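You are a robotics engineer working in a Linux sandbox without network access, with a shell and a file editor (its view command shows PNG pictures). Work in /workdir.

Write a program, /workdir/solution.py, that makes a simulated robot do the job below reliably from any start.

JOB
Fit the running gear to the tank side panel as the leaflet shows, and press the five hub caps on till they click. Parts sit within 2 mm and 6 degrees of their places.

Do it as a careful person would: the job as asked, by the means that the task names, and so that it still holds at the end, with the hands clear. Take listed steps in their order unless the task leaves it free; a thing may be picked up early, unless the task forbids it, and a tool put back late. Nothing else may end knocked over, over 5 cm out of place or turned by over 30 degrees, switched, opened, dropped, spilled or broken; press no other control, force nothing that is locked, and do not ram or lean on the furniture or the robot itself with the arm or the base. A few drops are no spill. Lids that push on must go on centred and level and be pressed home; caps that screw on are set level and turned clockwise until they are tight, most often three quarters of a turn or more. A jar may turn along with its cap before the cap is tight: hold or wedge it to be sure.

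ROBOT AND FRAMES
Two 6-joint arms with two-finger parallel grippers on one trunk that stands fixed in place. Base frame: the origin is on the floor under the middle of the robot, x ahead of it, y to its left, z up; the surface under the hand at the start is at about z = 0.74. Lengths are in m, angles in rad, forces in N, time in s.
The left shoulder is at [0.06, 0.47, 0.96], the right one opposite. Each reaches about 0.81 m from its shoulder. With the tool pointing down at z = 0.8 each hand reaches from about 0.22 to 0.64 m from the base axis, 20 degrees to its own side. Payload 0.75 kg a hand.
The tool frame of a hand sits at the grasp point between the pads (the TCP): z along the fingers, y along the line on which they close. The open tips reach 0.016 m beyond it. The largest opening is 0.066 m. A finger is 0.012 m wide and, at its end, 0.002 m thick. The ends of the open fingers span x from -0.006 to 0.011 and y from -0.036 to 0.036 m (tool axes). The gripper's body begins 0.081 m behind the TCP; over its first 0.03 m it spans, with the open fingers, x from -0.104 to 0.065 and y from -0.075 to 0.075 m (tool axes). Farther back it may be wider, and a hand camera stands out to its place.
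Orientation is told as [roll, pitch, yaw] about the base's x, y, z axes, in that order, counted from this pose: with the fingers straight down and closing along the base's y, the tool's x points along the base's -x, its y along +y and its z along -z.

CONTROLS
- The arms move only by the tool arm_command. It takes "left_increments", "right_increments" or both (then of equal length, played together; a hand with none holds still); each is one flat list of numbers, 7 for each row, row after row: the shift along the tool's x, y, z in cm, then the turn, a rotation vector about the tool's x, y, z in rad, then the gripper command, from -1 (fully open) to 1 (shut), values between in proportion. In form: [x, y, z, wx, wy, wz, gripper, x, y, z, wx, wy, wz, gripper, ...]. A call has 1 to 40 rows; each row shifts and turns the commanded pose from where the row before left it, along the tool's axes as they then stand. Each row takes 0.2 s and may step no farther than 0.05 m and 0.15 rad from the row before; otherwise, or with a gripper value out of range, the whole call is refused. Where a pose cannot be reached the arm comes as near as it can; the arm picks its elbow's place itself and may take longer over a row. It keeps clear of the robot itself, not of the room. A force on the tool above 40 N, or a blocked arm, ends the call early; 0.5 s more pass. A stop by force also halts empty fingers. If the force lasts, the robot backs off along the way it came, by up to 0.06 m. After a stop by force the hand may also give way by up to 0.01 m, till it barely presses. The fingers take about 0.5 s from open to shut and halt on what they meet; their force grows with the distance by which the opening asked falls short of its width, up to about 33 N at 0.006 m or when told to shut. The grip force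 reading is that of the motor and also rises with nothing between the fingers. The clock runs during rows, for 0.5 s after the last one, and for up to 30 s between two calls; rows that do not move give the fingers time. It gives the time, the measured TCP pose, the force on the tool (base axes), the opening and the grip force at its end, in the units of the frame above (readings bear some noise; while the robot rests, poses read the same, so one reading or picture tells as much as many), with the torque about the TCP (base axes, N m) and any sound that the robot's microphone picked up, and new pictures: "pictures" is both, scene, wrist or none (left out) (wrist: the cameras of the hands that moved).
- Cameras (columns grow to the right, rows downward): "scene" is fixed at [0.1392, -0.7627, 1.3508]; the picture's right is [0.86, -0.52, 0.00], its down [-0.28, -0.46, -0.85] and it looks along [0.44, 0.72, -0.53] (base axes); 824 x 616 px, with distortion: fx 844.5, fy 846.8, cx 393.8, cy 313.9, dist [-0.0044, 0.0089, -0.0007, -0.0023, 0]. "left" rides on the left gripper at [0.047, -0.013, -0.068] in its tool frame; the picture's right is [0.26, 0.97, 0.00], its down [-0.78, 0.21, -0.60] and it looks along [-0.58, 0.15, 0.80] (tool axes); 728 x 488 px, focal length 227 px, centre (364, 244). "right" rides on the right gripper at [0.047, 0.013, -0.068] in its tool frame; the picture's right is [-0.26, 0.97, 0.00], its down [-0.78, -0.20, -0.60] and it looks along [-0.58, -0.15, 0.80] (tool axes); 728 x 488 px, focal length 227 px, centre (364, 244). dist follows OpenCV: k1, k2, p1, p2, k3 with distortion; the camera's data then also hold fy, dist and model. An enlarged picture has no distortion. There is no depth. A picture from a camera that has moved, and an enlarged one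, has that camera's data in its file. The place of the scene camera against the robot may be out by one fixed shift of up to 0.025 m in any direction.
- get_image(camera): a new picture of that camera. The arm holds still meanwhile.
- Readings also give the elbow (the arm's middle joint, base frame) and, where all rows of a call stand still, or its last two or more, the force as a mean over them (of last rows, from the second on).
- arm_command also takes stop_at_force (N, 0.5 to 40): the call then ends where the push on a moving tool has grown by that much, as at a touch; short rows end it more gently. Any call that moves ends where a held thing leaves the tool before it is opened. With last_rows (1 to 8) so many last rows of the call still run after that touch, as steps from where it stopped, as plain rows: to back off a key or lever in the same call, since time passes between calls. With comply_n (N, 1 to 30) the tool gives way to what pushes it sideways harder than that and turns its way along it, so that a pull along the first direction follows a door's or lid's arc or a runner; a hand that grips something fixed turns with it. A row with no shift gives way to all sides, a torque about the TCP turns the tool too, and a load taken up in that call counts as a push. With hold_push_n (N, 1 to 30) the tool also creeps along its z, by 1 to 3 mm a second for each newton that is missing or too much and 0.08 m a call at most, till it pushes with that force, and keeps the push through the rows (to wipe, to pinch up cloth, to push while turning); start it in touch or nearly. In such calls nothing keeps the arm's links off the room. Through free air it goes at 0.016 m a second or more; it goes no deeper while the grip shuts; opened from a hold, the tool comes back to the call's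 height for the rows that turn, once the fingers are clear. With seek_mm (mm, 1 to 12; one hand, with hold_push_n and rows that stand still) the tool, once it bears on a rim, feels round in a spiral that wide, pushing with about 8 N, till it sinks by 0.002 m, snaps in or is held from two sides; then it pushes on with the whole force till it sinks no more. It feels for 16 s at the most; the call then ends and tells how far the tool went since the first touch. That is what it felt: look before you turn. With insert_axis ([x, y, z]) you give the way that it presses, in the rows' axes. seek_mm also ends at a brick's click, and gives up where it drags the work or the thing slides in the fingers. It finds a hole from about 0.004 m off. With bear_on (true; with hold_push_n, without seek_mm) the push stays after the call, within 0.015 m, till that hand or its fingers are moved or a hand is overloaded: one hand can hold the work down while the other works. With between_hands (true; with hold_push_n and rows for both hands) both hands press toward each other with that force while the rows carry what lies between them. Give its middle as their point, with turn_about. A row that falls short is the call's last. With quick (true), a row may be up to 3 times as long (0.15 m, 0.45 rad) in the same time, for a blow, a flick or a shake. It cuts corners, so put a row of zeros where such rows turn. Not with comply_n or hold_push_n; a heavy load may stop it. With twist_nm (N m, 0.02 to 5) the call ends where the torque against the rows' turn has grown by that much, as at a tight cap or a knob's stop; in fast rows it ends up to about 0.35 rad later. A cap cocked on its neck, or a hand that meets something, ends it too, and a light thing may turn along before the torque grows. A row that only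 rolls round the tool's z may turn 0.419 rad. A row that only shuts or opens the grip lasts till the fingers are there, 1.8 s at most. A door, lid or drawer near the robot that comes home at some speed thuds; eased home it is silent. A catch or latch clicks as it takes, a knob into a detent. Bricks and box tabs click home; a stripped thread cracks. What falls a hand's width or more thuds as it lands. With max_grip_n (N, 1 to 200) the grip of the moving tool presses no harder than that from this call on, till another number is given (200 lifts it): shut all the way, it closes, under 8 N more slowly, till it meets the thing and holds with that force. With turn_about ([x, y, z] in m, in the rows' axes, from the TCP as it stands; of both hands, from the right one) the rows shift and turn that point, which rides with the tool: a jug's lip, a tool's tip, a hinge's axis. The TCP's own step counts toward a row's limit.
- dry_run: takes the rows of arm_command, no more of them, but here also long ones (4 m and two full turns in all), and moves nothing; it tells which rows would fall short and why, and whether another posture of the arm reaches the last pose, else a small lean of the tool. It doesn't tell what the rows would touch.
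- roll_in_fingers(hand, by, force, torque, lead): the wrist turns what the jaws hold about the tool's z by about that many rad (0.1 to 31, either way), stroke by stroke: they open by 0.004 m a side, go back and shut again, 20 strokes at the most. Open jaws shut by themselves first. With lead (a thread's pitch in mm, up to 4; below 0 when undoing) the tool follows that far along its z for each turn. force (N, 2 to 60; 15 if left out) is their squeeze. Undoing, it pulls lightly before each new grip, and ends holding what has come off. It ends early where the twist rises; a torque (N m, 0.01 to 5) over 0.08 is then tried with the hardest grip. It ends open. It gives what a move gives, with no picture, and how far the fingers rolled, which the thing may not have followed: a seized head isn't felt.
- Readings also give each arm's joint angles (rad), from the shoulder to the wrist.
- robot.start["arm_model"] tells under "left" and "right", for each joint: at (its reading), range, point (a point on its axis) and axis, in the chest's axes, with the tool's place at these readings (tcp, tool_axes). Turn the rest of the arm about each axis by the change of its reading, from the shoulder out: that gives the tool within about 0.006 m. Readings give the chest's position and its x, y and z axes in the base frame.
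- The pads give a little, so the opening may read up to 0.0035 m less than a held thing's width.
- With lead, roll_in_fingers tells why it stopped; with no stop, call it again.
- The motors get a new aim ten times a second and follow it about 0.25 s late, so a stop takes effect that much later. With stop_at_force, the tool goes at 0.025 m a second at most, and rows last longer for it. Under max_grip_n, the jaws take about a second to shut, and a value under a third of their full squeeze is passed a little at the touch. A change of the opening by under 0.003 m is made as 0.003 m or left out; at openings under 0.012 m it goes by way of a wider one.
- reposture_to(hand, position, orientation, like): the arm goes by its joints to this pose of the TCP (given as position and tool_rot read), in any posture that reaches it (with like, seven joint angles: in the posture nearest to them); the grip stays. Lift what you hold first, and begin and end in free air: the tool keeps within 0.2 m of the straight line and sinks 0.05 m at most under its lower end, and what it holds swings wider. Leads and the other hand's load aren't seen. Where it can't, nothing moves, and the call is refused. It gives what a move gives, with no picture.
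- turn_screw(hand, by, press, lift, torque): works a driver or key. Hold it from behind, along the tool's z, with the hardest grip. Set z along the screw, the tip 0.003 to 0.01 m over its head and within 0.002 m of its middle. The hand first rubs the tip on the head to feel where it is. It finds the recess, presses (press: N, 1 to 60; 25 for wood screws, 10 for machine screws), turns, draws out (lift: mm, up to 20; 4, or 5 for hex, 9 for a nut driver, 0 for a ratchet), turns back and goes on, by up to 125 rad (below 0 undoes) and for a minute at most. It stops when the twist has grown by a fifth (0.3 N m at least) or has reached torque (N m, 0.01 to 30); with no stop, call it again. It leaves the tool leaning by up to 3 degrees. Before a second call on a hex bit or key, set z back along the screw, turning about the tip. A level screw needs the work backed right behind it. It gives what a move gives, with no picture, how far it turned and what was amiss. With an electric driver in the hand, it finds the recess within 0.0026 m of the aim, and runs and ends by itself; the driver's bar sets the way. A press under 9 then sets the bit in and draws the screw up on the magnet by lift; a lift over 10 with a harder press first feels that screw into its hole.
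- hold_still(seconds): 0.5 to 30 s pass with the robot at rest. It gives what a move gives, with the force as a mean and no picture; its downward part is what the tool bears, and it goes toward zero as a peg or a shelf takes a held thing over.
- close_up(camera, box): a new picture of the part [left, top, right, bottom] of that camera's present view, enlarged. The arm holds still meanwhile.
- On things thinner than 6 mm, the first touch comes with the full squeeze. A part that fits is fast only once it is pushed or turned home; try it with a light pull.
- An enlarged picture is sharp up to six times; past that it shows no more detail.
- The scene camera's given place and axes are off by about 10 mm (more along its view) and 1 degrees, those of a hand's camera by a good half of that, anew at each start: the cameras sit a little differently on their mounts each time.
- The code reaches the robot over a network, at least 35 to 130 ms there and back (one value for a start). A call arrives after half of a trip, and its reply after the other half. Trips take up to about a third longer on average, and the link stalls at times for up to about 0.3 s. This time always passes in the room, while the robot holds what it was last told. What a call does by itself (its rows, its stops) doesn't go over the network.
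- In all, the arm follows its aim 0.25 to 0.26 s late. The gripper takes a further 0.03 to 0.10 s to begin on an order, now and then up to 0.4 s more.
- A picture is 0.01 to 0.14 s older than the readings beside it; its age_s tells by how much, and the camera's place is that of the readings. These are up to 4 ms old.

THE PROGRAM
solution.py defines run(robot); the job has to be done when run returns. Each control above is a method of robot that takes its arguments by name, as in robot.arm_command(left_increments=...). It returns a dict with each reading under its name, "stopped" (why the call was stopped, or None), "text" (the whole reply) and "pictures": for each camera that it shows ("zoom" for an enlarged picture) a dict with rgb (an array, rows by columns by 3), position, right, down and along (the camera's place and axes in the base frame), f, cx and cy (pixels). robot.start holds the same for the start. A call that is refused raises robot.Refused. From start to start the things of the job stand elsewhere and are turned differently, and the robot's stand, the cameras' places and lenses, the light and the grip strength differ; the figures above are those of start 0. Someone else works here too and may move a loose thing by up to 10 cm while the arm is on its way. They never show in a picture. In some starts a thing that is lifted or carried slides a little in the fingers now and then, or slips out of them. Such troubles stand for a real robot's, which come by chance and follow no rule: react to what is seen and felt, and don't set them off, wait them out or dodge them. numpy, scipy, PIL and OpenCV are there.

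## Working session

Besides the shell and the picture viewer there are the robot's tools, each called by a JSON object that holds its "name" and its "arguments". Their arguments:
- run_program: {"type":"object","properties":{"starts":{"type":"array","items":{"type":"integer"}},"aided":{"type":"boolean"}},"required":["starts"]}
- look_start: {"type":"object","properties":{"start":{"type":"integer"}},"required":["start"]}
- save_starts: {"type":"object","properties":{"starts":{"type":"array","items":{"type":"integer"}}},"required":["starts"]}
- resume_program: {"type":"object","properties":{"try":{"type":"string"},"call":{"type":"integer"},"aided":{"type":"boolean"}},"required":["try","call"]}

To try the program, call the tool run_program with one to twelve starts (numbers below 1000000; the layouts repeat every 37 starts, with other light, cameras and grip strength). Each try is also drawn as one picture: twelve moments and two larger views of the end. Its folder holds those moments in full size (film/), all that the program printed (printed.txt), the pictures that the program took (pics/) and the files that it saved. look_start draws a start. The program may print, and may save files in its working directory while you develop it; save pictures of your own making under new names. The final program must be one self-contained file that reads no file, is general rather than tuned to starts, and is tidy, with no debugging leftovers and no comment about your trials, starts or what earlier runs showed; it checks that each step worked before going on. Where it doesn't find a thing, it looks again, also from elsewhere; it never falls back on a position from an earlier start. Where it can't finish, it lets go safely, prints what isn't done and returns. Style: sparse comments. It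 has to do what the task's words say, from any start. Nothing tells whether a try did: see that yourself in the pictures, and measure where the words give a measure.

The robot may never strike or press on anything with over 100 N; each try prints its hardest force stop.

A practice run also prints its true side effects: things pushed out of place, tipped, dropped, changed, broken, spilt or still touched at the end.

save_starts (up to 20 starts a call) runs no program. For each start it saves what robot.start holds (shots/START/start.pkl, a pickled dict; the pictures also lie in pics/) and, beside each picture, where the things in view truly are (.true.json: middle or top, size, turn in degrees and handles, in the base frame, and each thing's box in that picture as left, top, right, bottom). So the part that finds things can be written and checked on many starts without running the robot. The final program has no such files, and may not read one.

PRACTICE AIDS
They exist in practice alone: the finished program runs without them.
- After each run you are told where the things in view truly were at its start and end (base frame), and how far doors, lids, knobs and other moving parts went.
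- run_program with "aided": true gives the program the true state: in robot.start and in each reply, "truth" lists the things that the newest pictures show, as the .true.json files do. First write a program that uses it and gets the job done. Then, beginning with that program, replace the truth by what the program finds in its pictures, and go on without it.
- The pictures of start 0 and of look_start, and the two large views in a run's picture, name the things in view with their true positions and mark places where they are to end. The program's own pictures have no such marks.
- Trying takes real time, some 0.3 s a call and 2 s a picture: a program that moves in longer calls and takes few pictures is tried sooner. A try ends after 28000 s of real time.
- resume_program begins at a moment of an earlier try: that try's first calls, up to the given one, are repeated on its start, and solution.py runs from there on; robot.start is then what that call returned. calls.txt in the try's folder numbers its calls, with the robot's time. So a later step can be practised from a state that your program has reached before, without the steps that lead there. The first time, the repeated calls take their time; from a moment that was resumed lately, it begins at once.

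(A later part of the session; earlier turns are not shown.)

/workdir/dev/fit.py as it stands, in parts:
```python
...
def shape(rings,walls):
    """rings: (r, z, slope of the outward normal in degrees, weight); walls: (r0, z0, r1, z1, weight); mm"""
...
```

{"name": "run_program", "arguments": {"starts": [209,210,211,212,213,214,215,216,217,218,219,220]}}

```text
start 209: the program ran to its end; ended at 862 s after 589 calls; force stops 0; side effects: none; picture: runs/038_start209/film.png
truly, at the start (base frame, m): rubber-tyred road wheel middle [0.517, -0.472, 0.755], turned -177.0 degrees; steel-rimmed road wheel middle [0.518, -0.119, 0.759], turned 77.0 degrees; steel-rimmed road wheel middle [0.64, -0.449, 0.759], turned 123.0 degrees; steel-rimmed road wheel middle [0.639, 0.362, 0.756], turned -41.0 degrees; rubber-tyred road wheel middle [0.579, 0.179, 0.759], turned 178.0 degrees; final drive cover middle [0.544, 0.308, 0.753], turned 47.0 degrees; drive wheel middle [0.395, -0.214, 0.758], turned -117.0 degrees; small idler wheel middle [0.465, -0.329, 0.758], turned -90.0 degrees; hub cap middle [0.676, -0.089, 0.754], turned -180.0 degrees; hub cap middle [0.54, 0.0, 0.754], turned 156.0 degrees; hub cap middle [0.649, 0.214, 0.754], turned 134.0 degrees; hub cap middle [0.401, -0.304, 0.754], turned -103.0 degrees; hub cap middle [0.411, 0.149, 0.754], turned -3.0 degrees; wheels project board middle [0.535, -0.05, 0.746], turned -90.0 degrees; tank side panel middle [0.607, -0.05, 0.766], turned -90.0 degrees
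truly, at the end (base frame, m): rubber-tyred road wheel middle [0.592, -0.162, 0.768], turned -42.0 degrees; steel-rimmed road wheel middle [0.592, -0.042, 0.768], turned 63.0 degrees; steel-rimmed road wheel middle [0.591, -0.106, 0.768], turned -173.0 degrees; steel-rimmed road wheel middle [0.591, 0.012, 0.768], turned -151.0 degrees; rubber-tyred road wheel middle [0.591, 0.066, 0.768], turned -137.0 degrees; final drive cover middle [0.615, 0.118, 0.757], turned 82.0 degrees; drive wheel middle [0.615, 0.118, 0.772], turned -81.0 degrees; small idler wheel middle [0.616, -0.218, 0.769], turned -133.0 degrees; hub cap middle [0.591, -0.042, 0.786], turned 145.0 degrees; hub cap middle [0.591, 0.066, 0.786], turned 116.0 degrees; hub cap middle [0.591, -0.162, 0.786], turned -102.0 degrees; hub cap middle [0.591, 0.012, 0.786], turned 88.0 degrees
All parts are fitted and the caps are pressed home.

start 210: the program ran to its end; ended at 857 s after 643 calls; force stops 0; side effects: none; picture: runs/038_start210/film.png
truly, at the start (base frame, m): rubber-tyred road wheel middle [0.531, -0.319, 0.759], turned 11.0 degrees; steel-rimmed road wheel middle [0.564, 0.282, 0.759], turned 176.0 degrees; steel-rimmed road wheel middle [0.518, -0.209, 0.759], turned -90.0 degrees; steel-rimmed road wheel middle [0.404, 0.425, 0.759], turned -173.0 degrees; rubber-tyred road wheel middle [0.43, 0.214, 0.759], turned 127.0 degrees; final drive cover middle [0.571, 0.197, 0.753], turned 131.0 degrees; drive wheel middle [0.566, -0.142, 0.758], turned -3.0 degrees; small idler wheel middle [0.388, -0.347, 0.758], turned -64.0 degrees; hub cap middle [0.414, 0.063, 0.754], turned 163.0 degrees; hub cap middle [0.445, -0.075, 0.754], turned 137.0 degrees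; hub cap middle [0.594, -0.002, 0.746], turned 179.0 degrees; hub cap middle [0.306, 0.09, 0.754], turned 52.0 degrees; hub cap middle [0.312, -0.213, 0.754], turned -76.0 degrees; wheels project board middle [0.435, 0.05, 0.746], turned -90.0 degrees; tank side panel middle [0.507, 0.05, 0.766], turned -90.0 degrees; wheels leaflet middle [0.746, -0.044, 0.873], turned -85.0 degrees
truly, at the end (base frame, m): rubber-tyred road wheel middle [0.492, -0.062, 0.768], turned 61.0 degrees; steel-rimmed road wheel middle [0.491, 0.058, 0.768], turned 116.0 degrees; steel-rimmed road wheel middle [0.492, -0.006, 0.768], turned -49.0 degrees; steel-rimmed road wheel middle [0.491, 0.112, 0.768], turned 142.0 degrees; rubber-tyred road wheel middle [0.491, 0.166, 0.768], turned 99.0 degrees; drive wheel middle [0.515, 0.218, 0.772], turned 46.0 degrees; small idler wheel middle [0.517, -0.118, 0.769], turned -47.0 degrees; hub cap middle [0.491, 0.058, 0.786], turned -178.0 degrees; hub cap middle [0.491, -0.006, 0.786], turned 130.0 degrees; hub cap middle [0.491, 0.112, 0.786], turned -131.0 degrees; hub cap middle [0.491, 0.166, 0.786], turned 72.0 degrees; hub cap middle [0.491, -0.062, 0.786], turned -74.0 degrees; duster middle [0.531, -0.612, 0.756], its own corners [[0.473, -0.676, 0.741], [0.433, -0.604, 0.743], [0.617, -0.594, 0.741], [0.597, -0.681, 0.741]], 27% lying open
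All parts are fitted and the caps are pressed home.

start 211: the program ran to its end; ended at 720 s after 613 calls; force stops 0; side effects: none; picture: runs/038_start211/film.png
truly, at the start (base frame, m): rubber-tyred road wheel middle [0.546, -0.198, 0.759], turned 155.0 degrees; steel-rimmed road wheel middle [0.294, 0.202, 0.759], turned 88.0 degrees; steel-rimmed road wheel middle [0.528, -0.322, 0.759], turned -25.0 degrees; steel-rimmed road wheel middle [0.395, 0.376, 0.759], turned -126.0 degrees; rubber-tyred road wheel middle [0.417, 0.226, 0.759], turned -42.0 degrees; final drive cover middle [0.417, 0.15, 0.753], turned 89.0 degrees; drive wheel middle [0.42, 0.078, 0.758], turned 124.0 degrees; small idler wheel middle [0.4, -0.279, 0.758], turned -76.0 degrees; hub cap middle [0.569, 0.081, 0.754], turned -69.0 degrees; hub cap middle [0.295, -0.005, 0.754], turned 32.0 degrees; hub cap middle [0.397, -0.082, 0.754], turned 159.0 degrees; hub cap middle [0.38, -0.116, 0.754], turned 38.0 degrees; hub cap middle [0.295, 0.272, 0.754], turned -22.0 degrees; wheels project board middle [0.435, 0.05, 0.746], turned -90.0 degrees; tank side panel middle [0.507, 0.05, 0.766], turned -90.0 degrees; wheels leaflet middle [0.766, 0.011, 0.873], turned -95.0 degrees
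truly, at the end (base frame, m): rubber-tyred road wheel middle [0.492, -0.062, 0.768], turned -170.0 degrees; steel-rimmed road wheel middle [0.492, 0.058, 0.768], turned 68.0 degrees; steel-rimmed road wheel middle [0.492, -0.006, 0.768], turned -14.0 degrees; steel-rimmed road wheel middle [0.492, 0.112, 0.768], turned 168.0 degrees; rubber-tyred road wheel middle [0.491, 0.166, 0.768], turned -85.0 degrees; drive wheel middle [0.515, 0.218, 0.772], turned 144.0 degrees; small idler wheel middle [0.517, -0.117, 0.769], turned -67.0 degrees; hub cap middle [0.491, 0.113, 0.786], turned -67.0 degrees; hub cap middle [0.491, 0.059, 0.786], turned 48.0 degrees; hub cap middle [0.492, -0.005, 0.786], turned 175.0 degrees; hub cap middle [0.492, -0.061, 0.786], turned 32.0 degrees; hub cap middle [0.491, 0.167, 0.786], turned -16.0 degrees; duster middle [0.531, -0.612, 0.756], its own corners [[0.473, -0.676, 0.741], [0.433, -0.604, 0.743], [0.618, -0.593, 0.741], [0.597, -0.681, 0.741]], 27% lying open
All parts are fitted and the caps are pressed home.

start 212: the program ran to its end; ended at 985 s after 698 calls; force stops 0; side effects: none; picture: runs/038_start212/film.png
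truly, at the start (base frame, m): rubber-tyred road wheel middle [0.534, -0.391, 0.751], turned 104.0 degrees; steel-rimmed road wheel middle [0.402, 0.006, 0.759], turned 75.0 degrees; steel-rimmed road wheel middle [0.454, -0.216, 0.759], turned -63.0 degrees; steel-rimmed road wheel middle [0.37, 0.391, 0.759], turned -55.0 degrees; rubber-tyred road wheel middle [0.4, 0.307, 0.759], turned 3.0 degrees; final drive cover middle [0.526, 0.433, 0.753], turned 172.0 degrees; drive wheel middle [0.279, -0.189, 0.756], turned 28.0 degrees; small idler wheel middle [0.596, -0.212, 0.755], turned 83.0 degrees; hub cap middle [0.3, 0.153, 0.754], turned 92.0 degrees; hub cap middle [0.3, 0.259, 0.754], turned 163.0 degrees; hub cap middle [0.326, 0.058, 0.754], turned 28.0 degrees; hub cap middle [0.569, 0.049, 0.754], turned -86.0 degrees; hub cap middle [0.447, -0.077, 0.754], turned -169.0 degrees; wheels project board middle [0.435, 0.05, 0.746], turned -90.0 degrees; tank side panel middle [0.507, 0.05, 0.766], turned -90.0 degrees
truly, at the end (base frame, m): rubber-tyred road wheel middle [0.492, -0.062, 0.768], turned 160.0 degrees; steel-rimmed road wheel middle [0.491, 0.058, 0.768], turned 75.0 degrees; steel-rimmed road wheel middle [0.491, -0.006, 0.768], turned -76.0 degrees; steel-rimmed road wheel middle [0.491, 0.112, 0.768], turned -119.0 degrees; rubber-tyred road wheel middle [0.491, 0.166, 0.768], turned -48.0 degrees; drive wheel middle [0.515, 0.218, 0.772], turned -158.0 degrees; small idler wheel middle [0.516, -0.118, 0.769], turned 94.0 degrees; hub cap middle [0.491, 0.112, 0.786], turned 104.0 degrees; hub cap middle [0.491, 0.166, 0.786], turned 167.0 degrees; hub cap middle [0.491, 0.058, 0.786], turned 20.0 degrees; hub cap middle [0.491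, -0.006, 0.786], turned -94.0 degrees; hub cap middle [0.491, -0.062, 0.786], turned -173.0 degrees; duster middle [0.531, -0.612, 0.756], its own corners [[0.473, -0.676, 0.741], [0.433, -0.604, 0.743], [0.618, -0.593, 0.741], [0.597, -0.681, 0.741]], 27% lying open
All parts are fitted and the caps are pressed home.

start 213: the program ran to its end; ended at 965 s after 756 calls; force stops 0; side effects: none; picture: runs/038_start213/film.png
truly, at the start (base frame, m): rubber-tyred road wheel middle [0.365, -0.365, 0.759], turned -125.0 degrees; steel-rimmed road wheel middle [0.368, 0.187, 0.759], turned 67.0 degrees; steel-rimmed road wheel middle [0.481, -0.458, 0.757], turned -128.0 degrees; steel-rimmed road wheel middle [0.405, 0.308, 0.759], turned -180.0 degrees; rubber-tyred road wheel middle [0.382, 0.076, 0.759], turned 78.0 degrees; final drive cover middle [0.41, -0.028, 0.753], turned -45.0 degrees; drive wheel middle [0.277, -0.038, 0.756], turned -87.0 degrees; small idler wheel middle [0.438, -0.305, 0.758], turned -38.0 degrees; hub cap middle [0.338, 0.251, 0.754], turned -143.0 degrees; hub cap middle [0.595, -0.083, 0.746], turned -174.0 degrees; hub cap middle [0.31, 0.012, 0.754], turned -37.0 degrees; hub cap middle [0.355, -0.277, 0.754], turned -5.0 degrees; hub cap middle [0.416, -0.217, 0.754], turned 34.0 degrees; wheels project board middle [0.435, -0.05, 0.746], turned -90.0 degrees; tank side panel middle [0.508, -0.05, 0.766], turned -90.0 degrees
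truly, at the end (base frame, m): rubber-tyred road wheel middle [0.492, -0.162, 0.768], turned -77.0 degrees; steel-rimmed road wheel middle [0.492, -0.042, 0.768], turned -148.0 degrees; steel-rimmed road wheel middle [0.492, -0.106, 0.768], turned 9.0 degrees; steel-rimmed road wheel middle [0.492, 0.012, 0.768], turned -62.0 degrees; rubber-tyred road wheel middle [0.492, 0.066, 0.768], turned 52.0 degrees; final drive cover middle [0.516, 0.118, 0.757], turned -30.0 degrees; drive wheel middle [0.516, 0.118, 0.772], turned 34.0 degrees; small idler wheel middle [0.517, -0.218, 0.769], turned -29.0 degrees; hub cap middle [0.491, 0.066, 0.786], turned -150.0 degrees; hub cap middle [0.491, -0.042, 0.786], turned -137.0 degrees; hub cap middle [0.491, 0.012, 0.786], turned -23.0 degrees; hub cap middle [0.492, -0.162, 0.786], turned 0.0 degrees; hub cap middle [0.492, -0.106, 0.786], turned 43.0 degrees
Setback: the part is no longer there
All parts are fitted and the caps are pressed home.

start 214: the program ran to its end; ended at 756 s after 616 calls; force stops 0; side effects: none; picture: runs/038_start214/film.png
truly, at the start (base frame, m): rubber-tyred road wheel middle [0.515, -0.312, 0.759], turned -65.0 degrees; steel-rimmed road wheel middle [0.438, 0.227, 0.759], turned 63.0 degrees; steel-rimmed road wheel middle [0.563, -0.231, 0.759], turned 94.0 degrees; steel-rimmed road wheel middle [0.589, 0.318, 0.758], turned -44.0 degrees; rubber-tyred road wheel middle [0.407, 0.372, 0.759], turned 32.0 degrees; final drive cover middle [0.505, 0.409, 0.753], turned -5.0 degrees; drive wheel middle [0.317, -0.131, 0.758], turned 167.0 degrees; small idler wheel middle [0.372, -0.299, 0.758], turned 15.0 degrees; hub cap middle [0.496, 0.308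, 0.754], turned -56.0 degrees; hub cap middle [0.448, -0.001, 0.754], turned -140.0 degrees; hub cap middle [0.313, -0.187, 0.754], turned -116.0 degrees; hub cap middle [0.38, 0.173, 0.754], turned 148.0 degrees; hub cap middle [0.417, 0.127, 0.754], turned 29.0 degrees; wheels project board middle [0.435, 0.05, 0.746], turned -90.0 degrees; tank side panel middle [0.507, 0.05, 0.766], turned -90.0 degrees; wheels leaflet middle [0.748, 0.021, 0.873], turned -81.0 degrees
truly, at the end (base frame, m): rubber-tyred road wheel middle [0.491, -0.063, 0.768], turned -15.0 degrees; steel-rimmed road wheel middle [0.491, 0.058, 0.768], turned 21.0 degrees; steel-rimmed road wheel middle [0.491, -0.007, 0.768], turned 125.0 degrees; steel-rimmed road wheel middle [0.491, 0.111, 0.768], turned -94.0 degrees; rubber-tyred road wheel middle [0.491, 0.166, 0.768], turned -45.0 degrees; final drive cover middle [0.515, 0.217, 0.757], turned -30.0 degrees; drive wheel middle [0.515, 0.218, 0.772], turned -154.0 degrees; small idler wheel middle [0.516, -0.119, 0.769], turned 21.0 degrees; hub cap middle [0.491, 0.166, 0.786], turned -66.0 degrees; hub cap middle [0.491, -0.006, 0.786], turned -119.0 degrees; hub cap middle [0.491, -0.062, 0.786], turned -122.0 degrees; hub cap middle [0.491, 0.112, 0.786], turned 164.0 degrees; hub cap middle [0.491, 0.058, 0.786], turned -62.0 degrees; duster middle [0.531, -0.612, 0.756], its own corners [[0.473, -0.676, 0.741], [0.433, -0.604, 0.743], [0.617, -0.594, 0.741], [0.597, -0.681, 0.741]], 27% lying open
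Setback: the part has left the fingers
All parts are fitted and the caps are pressed home.

start 215: the program ran to its end; ended at 1066 s after 738 calls; force stops 0; side effects: none; picture: runs/038_start215/film.png
truly, at the start (base frame, m): rubber-tyred road wheel middle [0.511, -0.24, 0.759], turned -86.0 degrees; steel-rimmed road wheel middle [0.441, 0.246, 0.759], turned 59.0 degrees; steel-rimmed road wheel middle [0.421, -0.315, 0.759], turned 119.0 degrees; steel-rimmed road wheel middle [0.41, 0.075, 0.759], turned -150.0 degrees; rubber-tyred road wheel middle [0.387, -0.105, 0.759], turned 155.0 degrees; final drive cover middle [0.528, 0.357, 0.753], turned 9.0 degrees; drive wheel middle [0.306, -0.099, 0.758], turned 140.0 degrees; small idler wheel middle [0.528, -0.392, 0.758], turned -119.0 degrees; hub cap middle [0.417, 0.183, 0.754], turned 141.0 degrees; hub cap middle [0.437, 0.336, 0.754], turned -9.0 degrees; hub cap middle [0.324, 0.226, 0.754], turned -44.0 degrees; hub cap middle [0.582, 0.033, 0.754], turned 25.0 degrees; hub cap middle [0.259, 0.029, 0.746], turned -40.0 degrees; wheels project board middle [0.435, 0.0, 0.746], turned -90.0 degrees; tank side panel middle [0.507, 0.0, 0.766], turned -90.0 degrees
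truly, at the end (base frame, m): rubber-tyred road wheel middle [0.491, -0.112, 0.768], turned -48.0 degrees; steel-rimmed road wheel middle [0.491, 0.061, 0.768], turned 20.0 degrees; steel-rimmed road wheel middle [0.491, -0.056, 0.768], turned -131.0 degrees; steel-rimmed road wheel middle [0.491, 0.008, 0.768], turned -145.0 degrees; rubber-tyred road wheel middle [0.492, 0.115, 0.768], turned 129.0 degrees; drive wheel middle [0.515, 0.167, 0.772], turned 180.0 degrees; small idler wheel middle [0.516, -0.168, 0.769], turned -97.0 degrees; hub cap middle [0.491, 0.008, 0.786], turned 137.0 degrees; hub cap middle [0.491, 0.116, 0.786], turned -25.0 degrees; hub cap middle [0.491, 0.062, 0.786], turned -47.0 degrees; hub cap middle [0.491, -0.056, 0.786], turned 17.0 degrees; hub cap middle [0.491, -0.112, 0.786], turned 174.0 degrees
All parts are fitted and the caps are pressed home.

start 216: the program ran to its end; ended at 792 s after 635 calls; force stops 0; side effects: none; picture: runs/038_start216/film.png
truly, at the start (base frame, m): rubber-tyred road wheel middle [0.596, -0.237, 0.751], turned -175.0 degrees; steel-rimmed road wheel middle [0.492, 0.555, 0.759], turned 160.0 degrees; steel-rimmed road wheel middle [0.416, -0.129, 0.759], turned -158.0 degrees; steel-rimmed road wheel middle [0.632, 0.456, 0.759], turned -96.0 degrees; rubber-tyred road wheel middle [0.318, 0.386, 0.756], turned 164.0 degrees; final drive cover middle [0.417, 0.532, 0.753], turned -116.0 degrees; drive wheel middle [0.372, 0.037, 0.758], turned -180.0 degrees; small idler wheel middle [0.605, -0.159, 0.758], turned 102.0 degrees; hub cap middle [0.516, 0.413, 0.754], turned 87.0 degrees; hub cap middle [0.48, 0.064, 0.754], turned -49.0 degrees; hub cap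 middle [0.388, 0.363, 0.754], turned -38.0 degrees; hub cap middle [0.325, -0.076, 0.746], turned 112.0 degrees; hub cap middle [0.617, 0.064, 0.754], turned 57.0 degrees; wheels project board middle [0.485, 0.2, 0.746], turned -90.0 degrees; tank side panel middle [0.557, 0.2, 0.766], turned -90.0 degrees; wheels leaflet middle [0.756, 0.133, 0.873], turned -90.0 degrees
truly, at the end (base frame, m): rubber-tyred road wheel middle [0.541, 0.089, 0.768], turned -150.0 degrees; steel-rimmed road wheel middle [0.541, 0.263, 0.768], turned 76.0 degrees; steel-rimmed road wheel middle [0.541, 0.145, 0.768], turned -174.0 degrees; steel-rimmed road wheel middle [0.541, 0.209, 0.768], turned -171.0 degrees; rubber-tyred road wheel middle [0.541, 0.316, 0.768], turned 100.0 degrees; drive wheel middle [0.565, 0.368, 0.772], turned -143.0 degrees; small idler wheel middle [0.565, 0.033, 0.769], turned 77.0 degrees; hub cap middle [0.541, 0.317, 0.786], turned 82.0 degrees; hub cap middle [0.541, 0.145, 0.786], turned -44.0 degrees; hub cap middle [0.541, 0.263, 0.786], turned -41.0 degrees; hub cap middle [0.541, 0.089, 0.786], turned 74.0 degrees; hub cap middle [0.541, 0.209, 0.786], turned 30.0 degrees; wheels project board middle [0.485, 0.2, 0.746], turned -90.0 degrees; duster middle [0.581, -0.462, 0.756], its own corners [[0.523, -0.526, 0.741], [0.483, -0.454, 0.743], [0.668, -0.443, 0.741], [0.647, -0.531, 0.741]], 27% lying open; tank side panel middle [0.557, 0.201, 0.766], turned -90.0 degrees
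All parts are fitted and the caps are pressed home.

start 217: the program ran to its end; ended at 1026 s after 689 calls; force stops 0; side effects: none; picture: runs/038_start217/film.png
truly, at the start (base frame, m): rubber-tyred road wheel middle [0.624, -0.196, 0.759], turned -73.0 degrees; steel-rimmed road wheel middle [0.648, 0.389, 0.756], turned -153.0 degrees; steel-rimmed road wheel middle [0.593, -0.355, 0.751], turned -20.0 degrees; steel-rimmed road wheel middle [0.425, 0.386, 0.759], turned 126.0 degrees; rubber-tyred road wheel middle [0.319, 0.236, 0.756], turned 110.0 degrees; final drive cover middle [0.559, 0.428, 0.753], turned -45.0 degrees; drive wheel middle [0.4, 0.235, 0.758], turned 164.0 degrees; small idler wheel middle [0.453, -0.236, 0.758], turned 101.0 degrees; hub cap middle [0.349, 0.302, 0.754], turned 9.0 degrees; hub cap middle [0.424, 0.286, 0.754], turned -93.0 degrees; hub cap middle [0.661, 0.324, 0.746], turned 18.0 degrees; hub cap middle [0.326, 0.06, 0.746], turned 26.0 degrees; hub cap middle [0.504, 0.146, 0.754], turned -39.0 degrees; wheels project board middle [0.485, 0.1, 0.746], turned -90.0 degrees; tank side panel middle [0.557, 0.1, 0.766], turned -90.0 degrees
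truly, at the end (base frame, m): rubber-tyred road wheel middle [0.541, -0.013, 0.768], turned -33.0 degrees; steel-rimmed road wheel middle [0.541, 0.161, 0.768], turned 107.0 degrees; steel-rimmed road wheel middle [0.541, 0.043, 0.768], turned -45.0 degrees; steel-rimmed road wheel middle [0.541, 0.108, 0.768], turned 136.0 degrees; rubber-tyred road wheel middle [0.541, 0.215, 0.768], turned 4.0 degrees; drive wheel middle [0.565, 0.268, 0.772], turned -178.0 degrees; small idler wheel middle [0.565, -0.068, 0.769], turned 60.0 degrees; hub cap middle [0.541, 0.216, 0.786], turned 13.0 degrees; hub cap middle [0.541, 0.162, 0.786], turned -97.0 degrees; hub cap middle [0.541, 0.044, 0.786], turned -69.0 degrees; hub cap middle [0.541, -0.012, 0.786], turned 59.0 degrees; hub cap middle [0.541, 0.108, 0.786], turned -75.0 degrees; duster middle [0.581, -0.562, 0.756], its own corners [[0.523, -0.626, 0.741], [0.483, -0.554, 0.743], [0.667, -0.544, 0.741], [0.647, -0.631, 0.741]], 27% lying open
All parts are fitted and the caps are pressed home.

start 218: the program ran to its end; ended at 835 s after 647 calls; force stops 0; side effects: none; picture: runs/038_start218/film.png
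truly, at the start (base frame, m): rubber-tyred road wheel middle [0.568, -0.268, 0.759], turned 106.0 degrees; steel-rimmed road wheel middle [0.374, 0.344, 0.759], turned 65.0 degrees; steel-rimmed road wheel middle [0.4, -0.301, 0.759], turned 38.0 degrees; steel-rimmed road wheel middle [0.277, 0.135, 0.757], turned -33.0 degrees; rubber-tyred road wheel middle [0.428, 0.002, 0.759], turned -149.0 degrees; final drive cover middle [0.441, 0.185, 0.753], turned 10.0 degrees; drive wheel middle [0.578, -0.196, 0.758], turned 105.0 degrees; small idler wheel middle [0.488, -0.386, 0.758], turned -79.0 degrees; hub cap middle [0.263, 0.221, 0.746], turned 35.0 degrees; hub cap middle [0.359, -0.216, 0.754], turned -101.0 degrees; hub cap middle [0.405, 0.064, 0.754], turned -72.0 degrees; hub cap middle [0.42, -0.209, 0.754], turned 79.0 degrees; hub cap middle [0.344, -0.121, 0.754], turned 87.0 degrees; wheels project board middle [0.435, 0.0, 0.746], turned -90.0 degrees; duster middle [0.531, -0.662, 0.756], its own corners [[0.473, -0.726, 0.741], [0.433, -0.654, 0.743], [0.617, -0.644, 0.741], [0.597, -0.731, 0.741]], 27% lying open; tank side panel middle [0.507, 0.0, 0.766], turned -90.0 degrees
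truly, at the end (base frame, m): rubber-tyred road wheel middle [0.491, -0.112, 0.768], turned 160.0 degrees; steel-rimmed road wheel middle [0.492, 0.062, 0.768], turned 15.0 degrees; steel-rimmed road wheel middle [0.492, -0.056, 0.768], turned 89.0 degrees; steel-rimmed road wheel middle [0.491, 0.008, 0.768], turned 109.0 degrees; rubber-tyred road wheel middle [0.491, 0.116, 0.768], turned -170.0 degrees; drive wheel middle [0.516, 0.168, 0.772], turned 158.0 degrees; small idler wheel middle [0.517, -0.168, 0.769], turned -57.0 degrees; hub cap middle [0.491, 0.116, 0.786], turned 152.0 degrees; hub cap middle [0.491, -0.112, 0.785], turned -105.0 degrees; hub cap middle [0.491, 0.062, 0.786], turned -64.0 degrees; hub cap middle [0.491, -0.056, 0.786], turned 90.0 degrees; hub cap middle [0.491, 0.008, 0.786], turned 105.0 degrees
All parts are fitted and the caps are pressed home.

start 219: the program ran to its end; ended at 1063 s after 744 calls; force stops 0; side effects: none; picture: runs/038_start219/film.png
truly, at the start (base frame, m): rubber-tyred road wheel middle [0.389, -0.343, 0.759], turned -46.0 degrees; steel-rimmed road wheel middle [0.406, 0.191, 0.759], turned 9.0 degrees; steel-rimmed road wheel middle [0.589, -0.333, 0.758], turned 155.0 degrees; steel-rimmed road wheel middle [0.496, 0.339, 0.759], turned 130.0 degrees; rubber-tyred road wheel middle [0.43, 0.049, 0.759], turned -163.0 degrees; final drive cover middle [0.367, 0.293, 0.753], turned 35.0 degrees; drive wheel middle [0.28, -0.014, 0.757], turned -80.0 degrees; small idler wheel middle [0.439, -0.443, 0.758], turned 79.0 degrees; hub cap middle [0.565, 0.162, 0.754], turned 155.0 degrees; hub cap middle [0.595, -0.038, 0.746], turned -99.0 degrees; hub cap middle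 [0.343, -0.194, 0.754], turned -112.0 degrees; hub cap middle [0.414, -0.202, 0.754], turned 114.0 degrees; hub cap middle [0.461, -0.107, 0.754], turned 21.0 degrees; wheels project board middle [0.435, -0.05, 0.746], turned -90.0 degrees; tank side panel middle [0.508, -0.05, 0.766], turned -90.0 degrees
truly, at the end (base frame, m): rubber-tyred road wheel middle [0.491, -0.162, 0.768], turned 4.0 degrees; steel-rimmed road wheel middle [0.491, -0.042, 0.768], turned 38.0 degrees; steel-rimmed road wheel middle [0.491, -0.106, 0.768], turned -160.0 degrees; steel-rimmed road wheel middle [0.49, 0.012, 0.768], turned 130.0 degrees; rubber-tyred road wheel middle [0.491, 0.066, 0.768], turned 172.0 degrees; drive wheel middle [0.514, 0.118, 0.772], turned 153.0 degrees; small idler wheel middle [0.516, -0.218, 0.769], turned 108.0 degrees; hub cap middle [0.491, 0.066, 0.786], turned 143.0 degrees; hub cap middle [0.491, 0.012, 0.786], turned -96.0 degrees; hub cap middle [0.491, -0.162, 0.786], turned 108.0 degrees; hub cap middle [0.491, -0.042, 0.786], turned 65.0 degrees
Setback: the part has slid in the fingers
Setback: the part does not go on its pin
All parts are fitted and the caps are pressed home.

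start 220: the program ran to its end; ended at 906 s after 680 calls; force stops 0; side effects: none; picture: runs/038_start220/film.png
truly, at the start (base frame, m): rubber-tyred road wheel middle [0.402, -0.345, 0.759], turned 24.0 degrees; steel-rimmed road wheel middle [0.465, 0.312, 0.759], turned 140.0 degrees; steel-rimmed road wheel middle [0.564, -0.204, 0.759], turned -90.0 degrees; steel-rimmed road wheel middle [0.393, 0.444, 0.759], turned -108.0 degrees; rubber-tyred road wheel middle [0.277, 0.135, 0.757], turned 72.0 degrees; final drive cover middle [0.516, 0.448, 0.753], turned 20.0 degrees; drive wheel middle [0.421, 0.074, 0.758], turned -137.0 degrees; small idler wheel middle [0.389, -0.224, 0.758], turned 102.0 degrees; hub cap middle [0.247, 0.263, 0.748], turned 91.0 degrees; hub cap middle [0.584, 0.29, 0.754], turned -8.0 degrees; hub cap middle [0.293, -0.105, 0.754], turned -84.0 degrees; hub cap middle [0.323, 0.042, 0.754], turned -54.0 degrees; hub cap middle [0.373, -0.127, 0.754], turned -106.0 degrees; wheels project board middle [0.435, 0.05, 0.746], turned -90.0 degrees; tank side panel middle [0.507, 0.05, 0.766], turned -90.0 degrees; wheels leaflet middle [0.745, 0.151, 0.873], turned -89.0 degrees
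truly, at the end (base frame, m): rubber-tyred road wheel middle [0.491, -0.061, 0.768], turned 132.0 degrees; steel-rimmed road wheel middle [0.491, 0.058, 0.768], turned 85.0 degrees; steel-rimmed road wheel middle [0.491, -0.005, 0.768], turned -41.0 degrees; steel-rimmed road wheel middle [0.491, 0.112, 0.768], turned 178.0 degrees; rubber-tyred road wheel middle [0.491, 0.166, 0.768], turned 31.0 degrees; drive wheel middle [0.515, 0.218, 0.772], turned -114.0 degrees; small idler wheel middle [0.516, -0.118, 0.769], turned 106.0 degrees; hub cap middle [0.491, 0.166, 0.786], turned 141.0 degrees; hub cap middle [0.491, 0.112, 0.786], turned 3.0 degrees; hub cap middle [0.491, -0.006, 0.786], turned -64.0 degrees; hub cap middle [0.491, 0.058, 0.786], turned -37.0 degrees; hub cap middle [0.491, -0.062, 0.786], turned -105.0 degrees; duster middle [0.531, -0.612, 0.756], its own corners [[0.473, -0.676, 0.741], [0.433, -0.604, 0.743], [0.618, -0.593, 0.741], [0.597, -0.681, 0.741]], 27% lying open
All parts are fitted and the caps are pressed home.
```

```bash
cd /workdir; for s in 209 214 219; do ls runs/038_start$s; ls runs/038_start$s/film; ls runs/038_start$s/pics | tail -8; tail -5 runs/038_start$s/calls.txt | cut -c1-250; done; grep -c -i click runs/038_start*/calls.txt
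```

```text
calls.txt
film
film.png
pics
printed.txt
solution.py
00_0s.png
01_30s.png
02_69s.png
03_102s.png
04_144s.png
05_187s.png
06_267s.png
07_352s.png
08_437s.png
09_545s.png
10_719s.png
11_862s.png
628_right.json
628_right.png
629_zoom.json
629_zoom.png
633_right.json
633_right.png
634_zoom.json
634_zoom.png
585 853.6 s arm_command
586 855.0 s arm_command
587 855.3 s get_image
588 855.5 s close_up
589 862.2 s arm_command
calls.txt
film
film.png
pics
printed.txt
solution.py
00_0s.png
01_29s.png
02_60s.png
03_100s.png
04_137s.png
05_187s.png
06_243s.png
07_300s.png
08_373s.png
09_495s.png
10_616s.png
11_756s.png
654_right.json
654_right.png
655_zoom.json
655_zoom.png
659_right.json
659_right.png
660_zoom.json
660_zoom.png
612 748.3 s arm_command
613 749.7 s arm_command
614 749.7 s get_image
615 749.9 s close_up
616 755.6 s arm_command
calls.txt
film
film.png
pics
printed.txt
solution.py
00_0s.png
01_44s.png
02_73s.png
03_117s.png
04_186s.png
05_253s.png
06_354s.png
07_452s.png
08_627s.png
09_861s.png
10_957s.png
11_1063s.png
788_right.json
788_right.png
789_zoom.json
789_zoom.png
793_right.json
793_right.png
794_zoom.json
794_zoom.png
740 1057.2 s arm_command
741 1058.6 s arm_command
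742 1058.7 s get_image
743 1058.8 s close_up
744 1063.1 s arm_command
runs/038_start209/calls.txt:0
runs/038_start210/calls.txt:0
runs/038_start211/calls.txt:0
runs/038_start212/calls.txt:0
runs/038_start213/calls.txt:0
runs/038_start214/calls.txt:0
runs/038_start215/calls.txt:0
runs/038_start216/calls.txt:0
runs/038_start217/calls.txt:0
runs/038_start218/calls.txt:0
runs/038_start219/calls.txt:0
runs/038_start220/calls.txt:0
```

View /workdir/runs/038_start209/film.png

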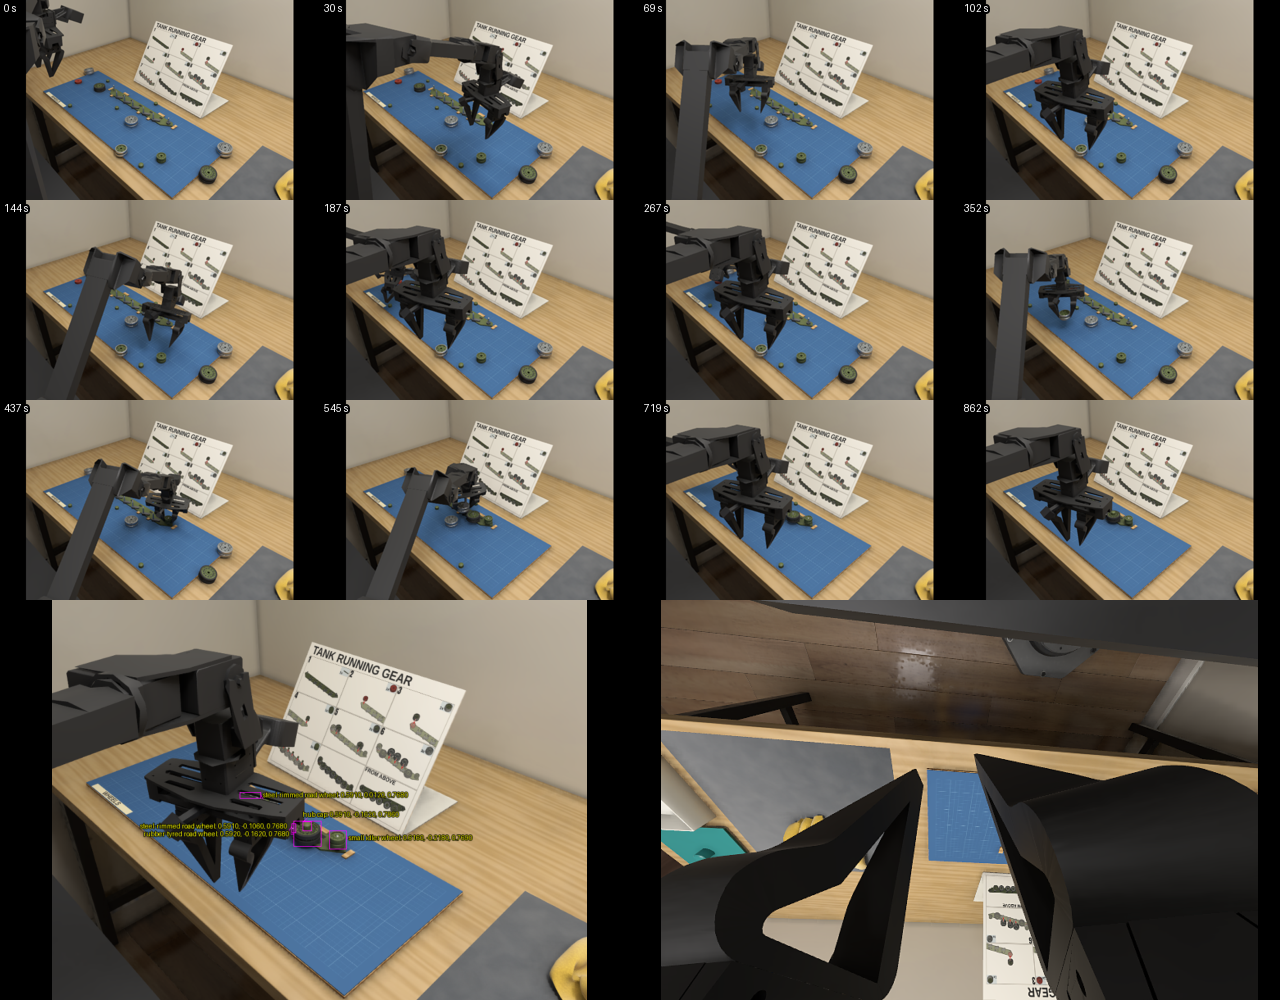

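View /workdir/runs/038_start219/film.png

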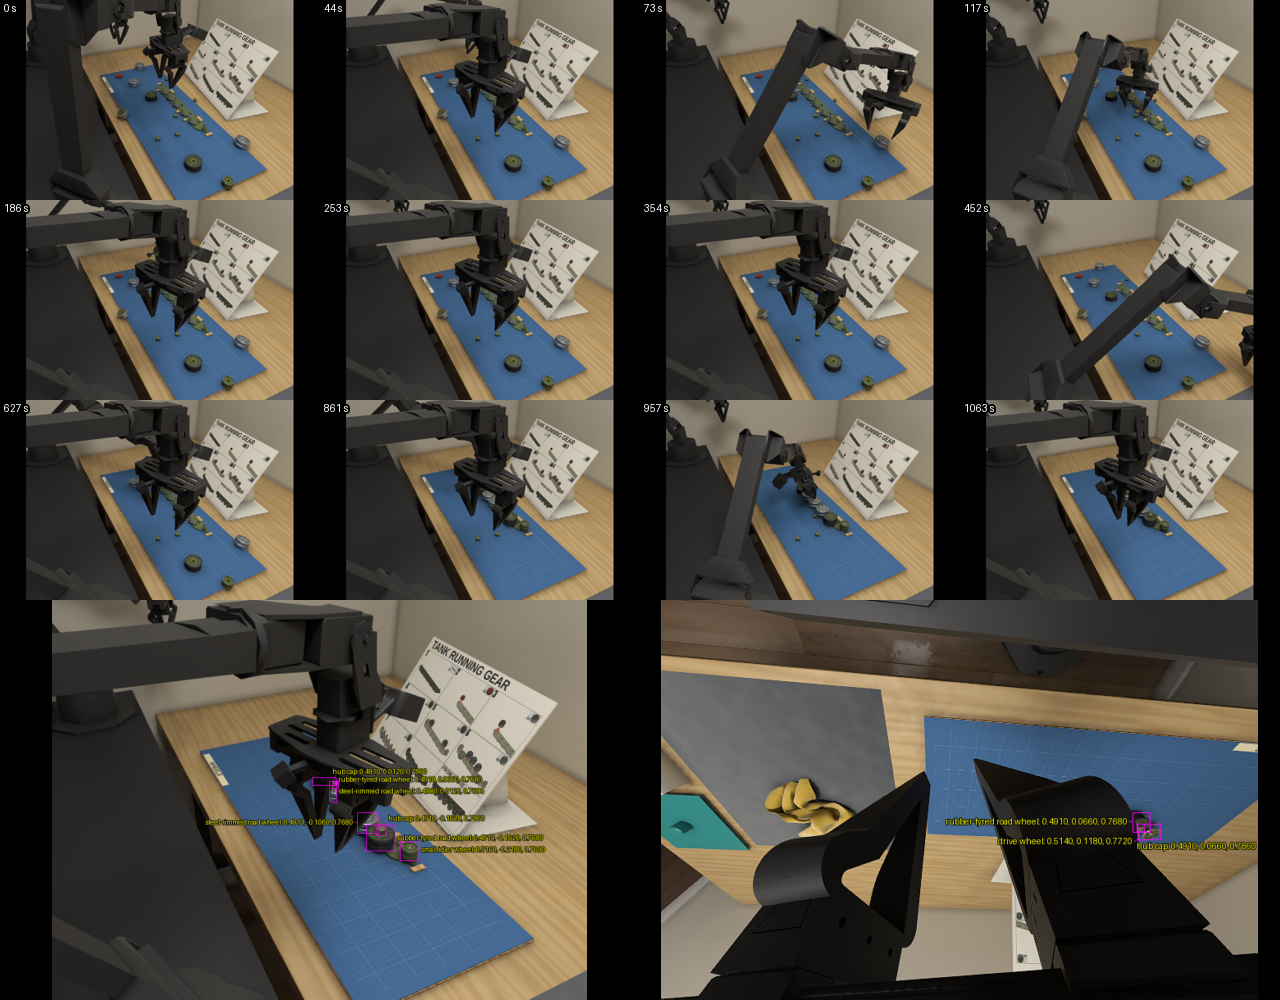

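```bash
cd /workdir; python3 - <<'E'
import glob, cv2, numpy as np
for name, starts in (('a', range(209,215)), ('b', range(215,221))):
    rows=[]
    for s in starts:
        fs=sorted(glob.glob(f'runs/038_start{s}/pics/*_zoom.png'))[-3:]
        ims=[cv2.imread(f) for f in fs]
        ims=[cv2.resize(i,(480,int(480*i.shape[0]/i.shape[1]))) for i in ims]
        ims=[cv2.copyMakeBorder(i[:330],0,max(0,330-i.shape[0]),0,0,cv2.BORDER_CONSTANT) for i in ims]
        r=np.hstack(ims); cv2.putText(r,str(s),(5,25),0,0.9,(0,255,255),2); rows.append(r)
    cv2.imwrite(f'/tmp/end_{name}.png',np.vstack(rows))
E
```

```text
(no output)
```

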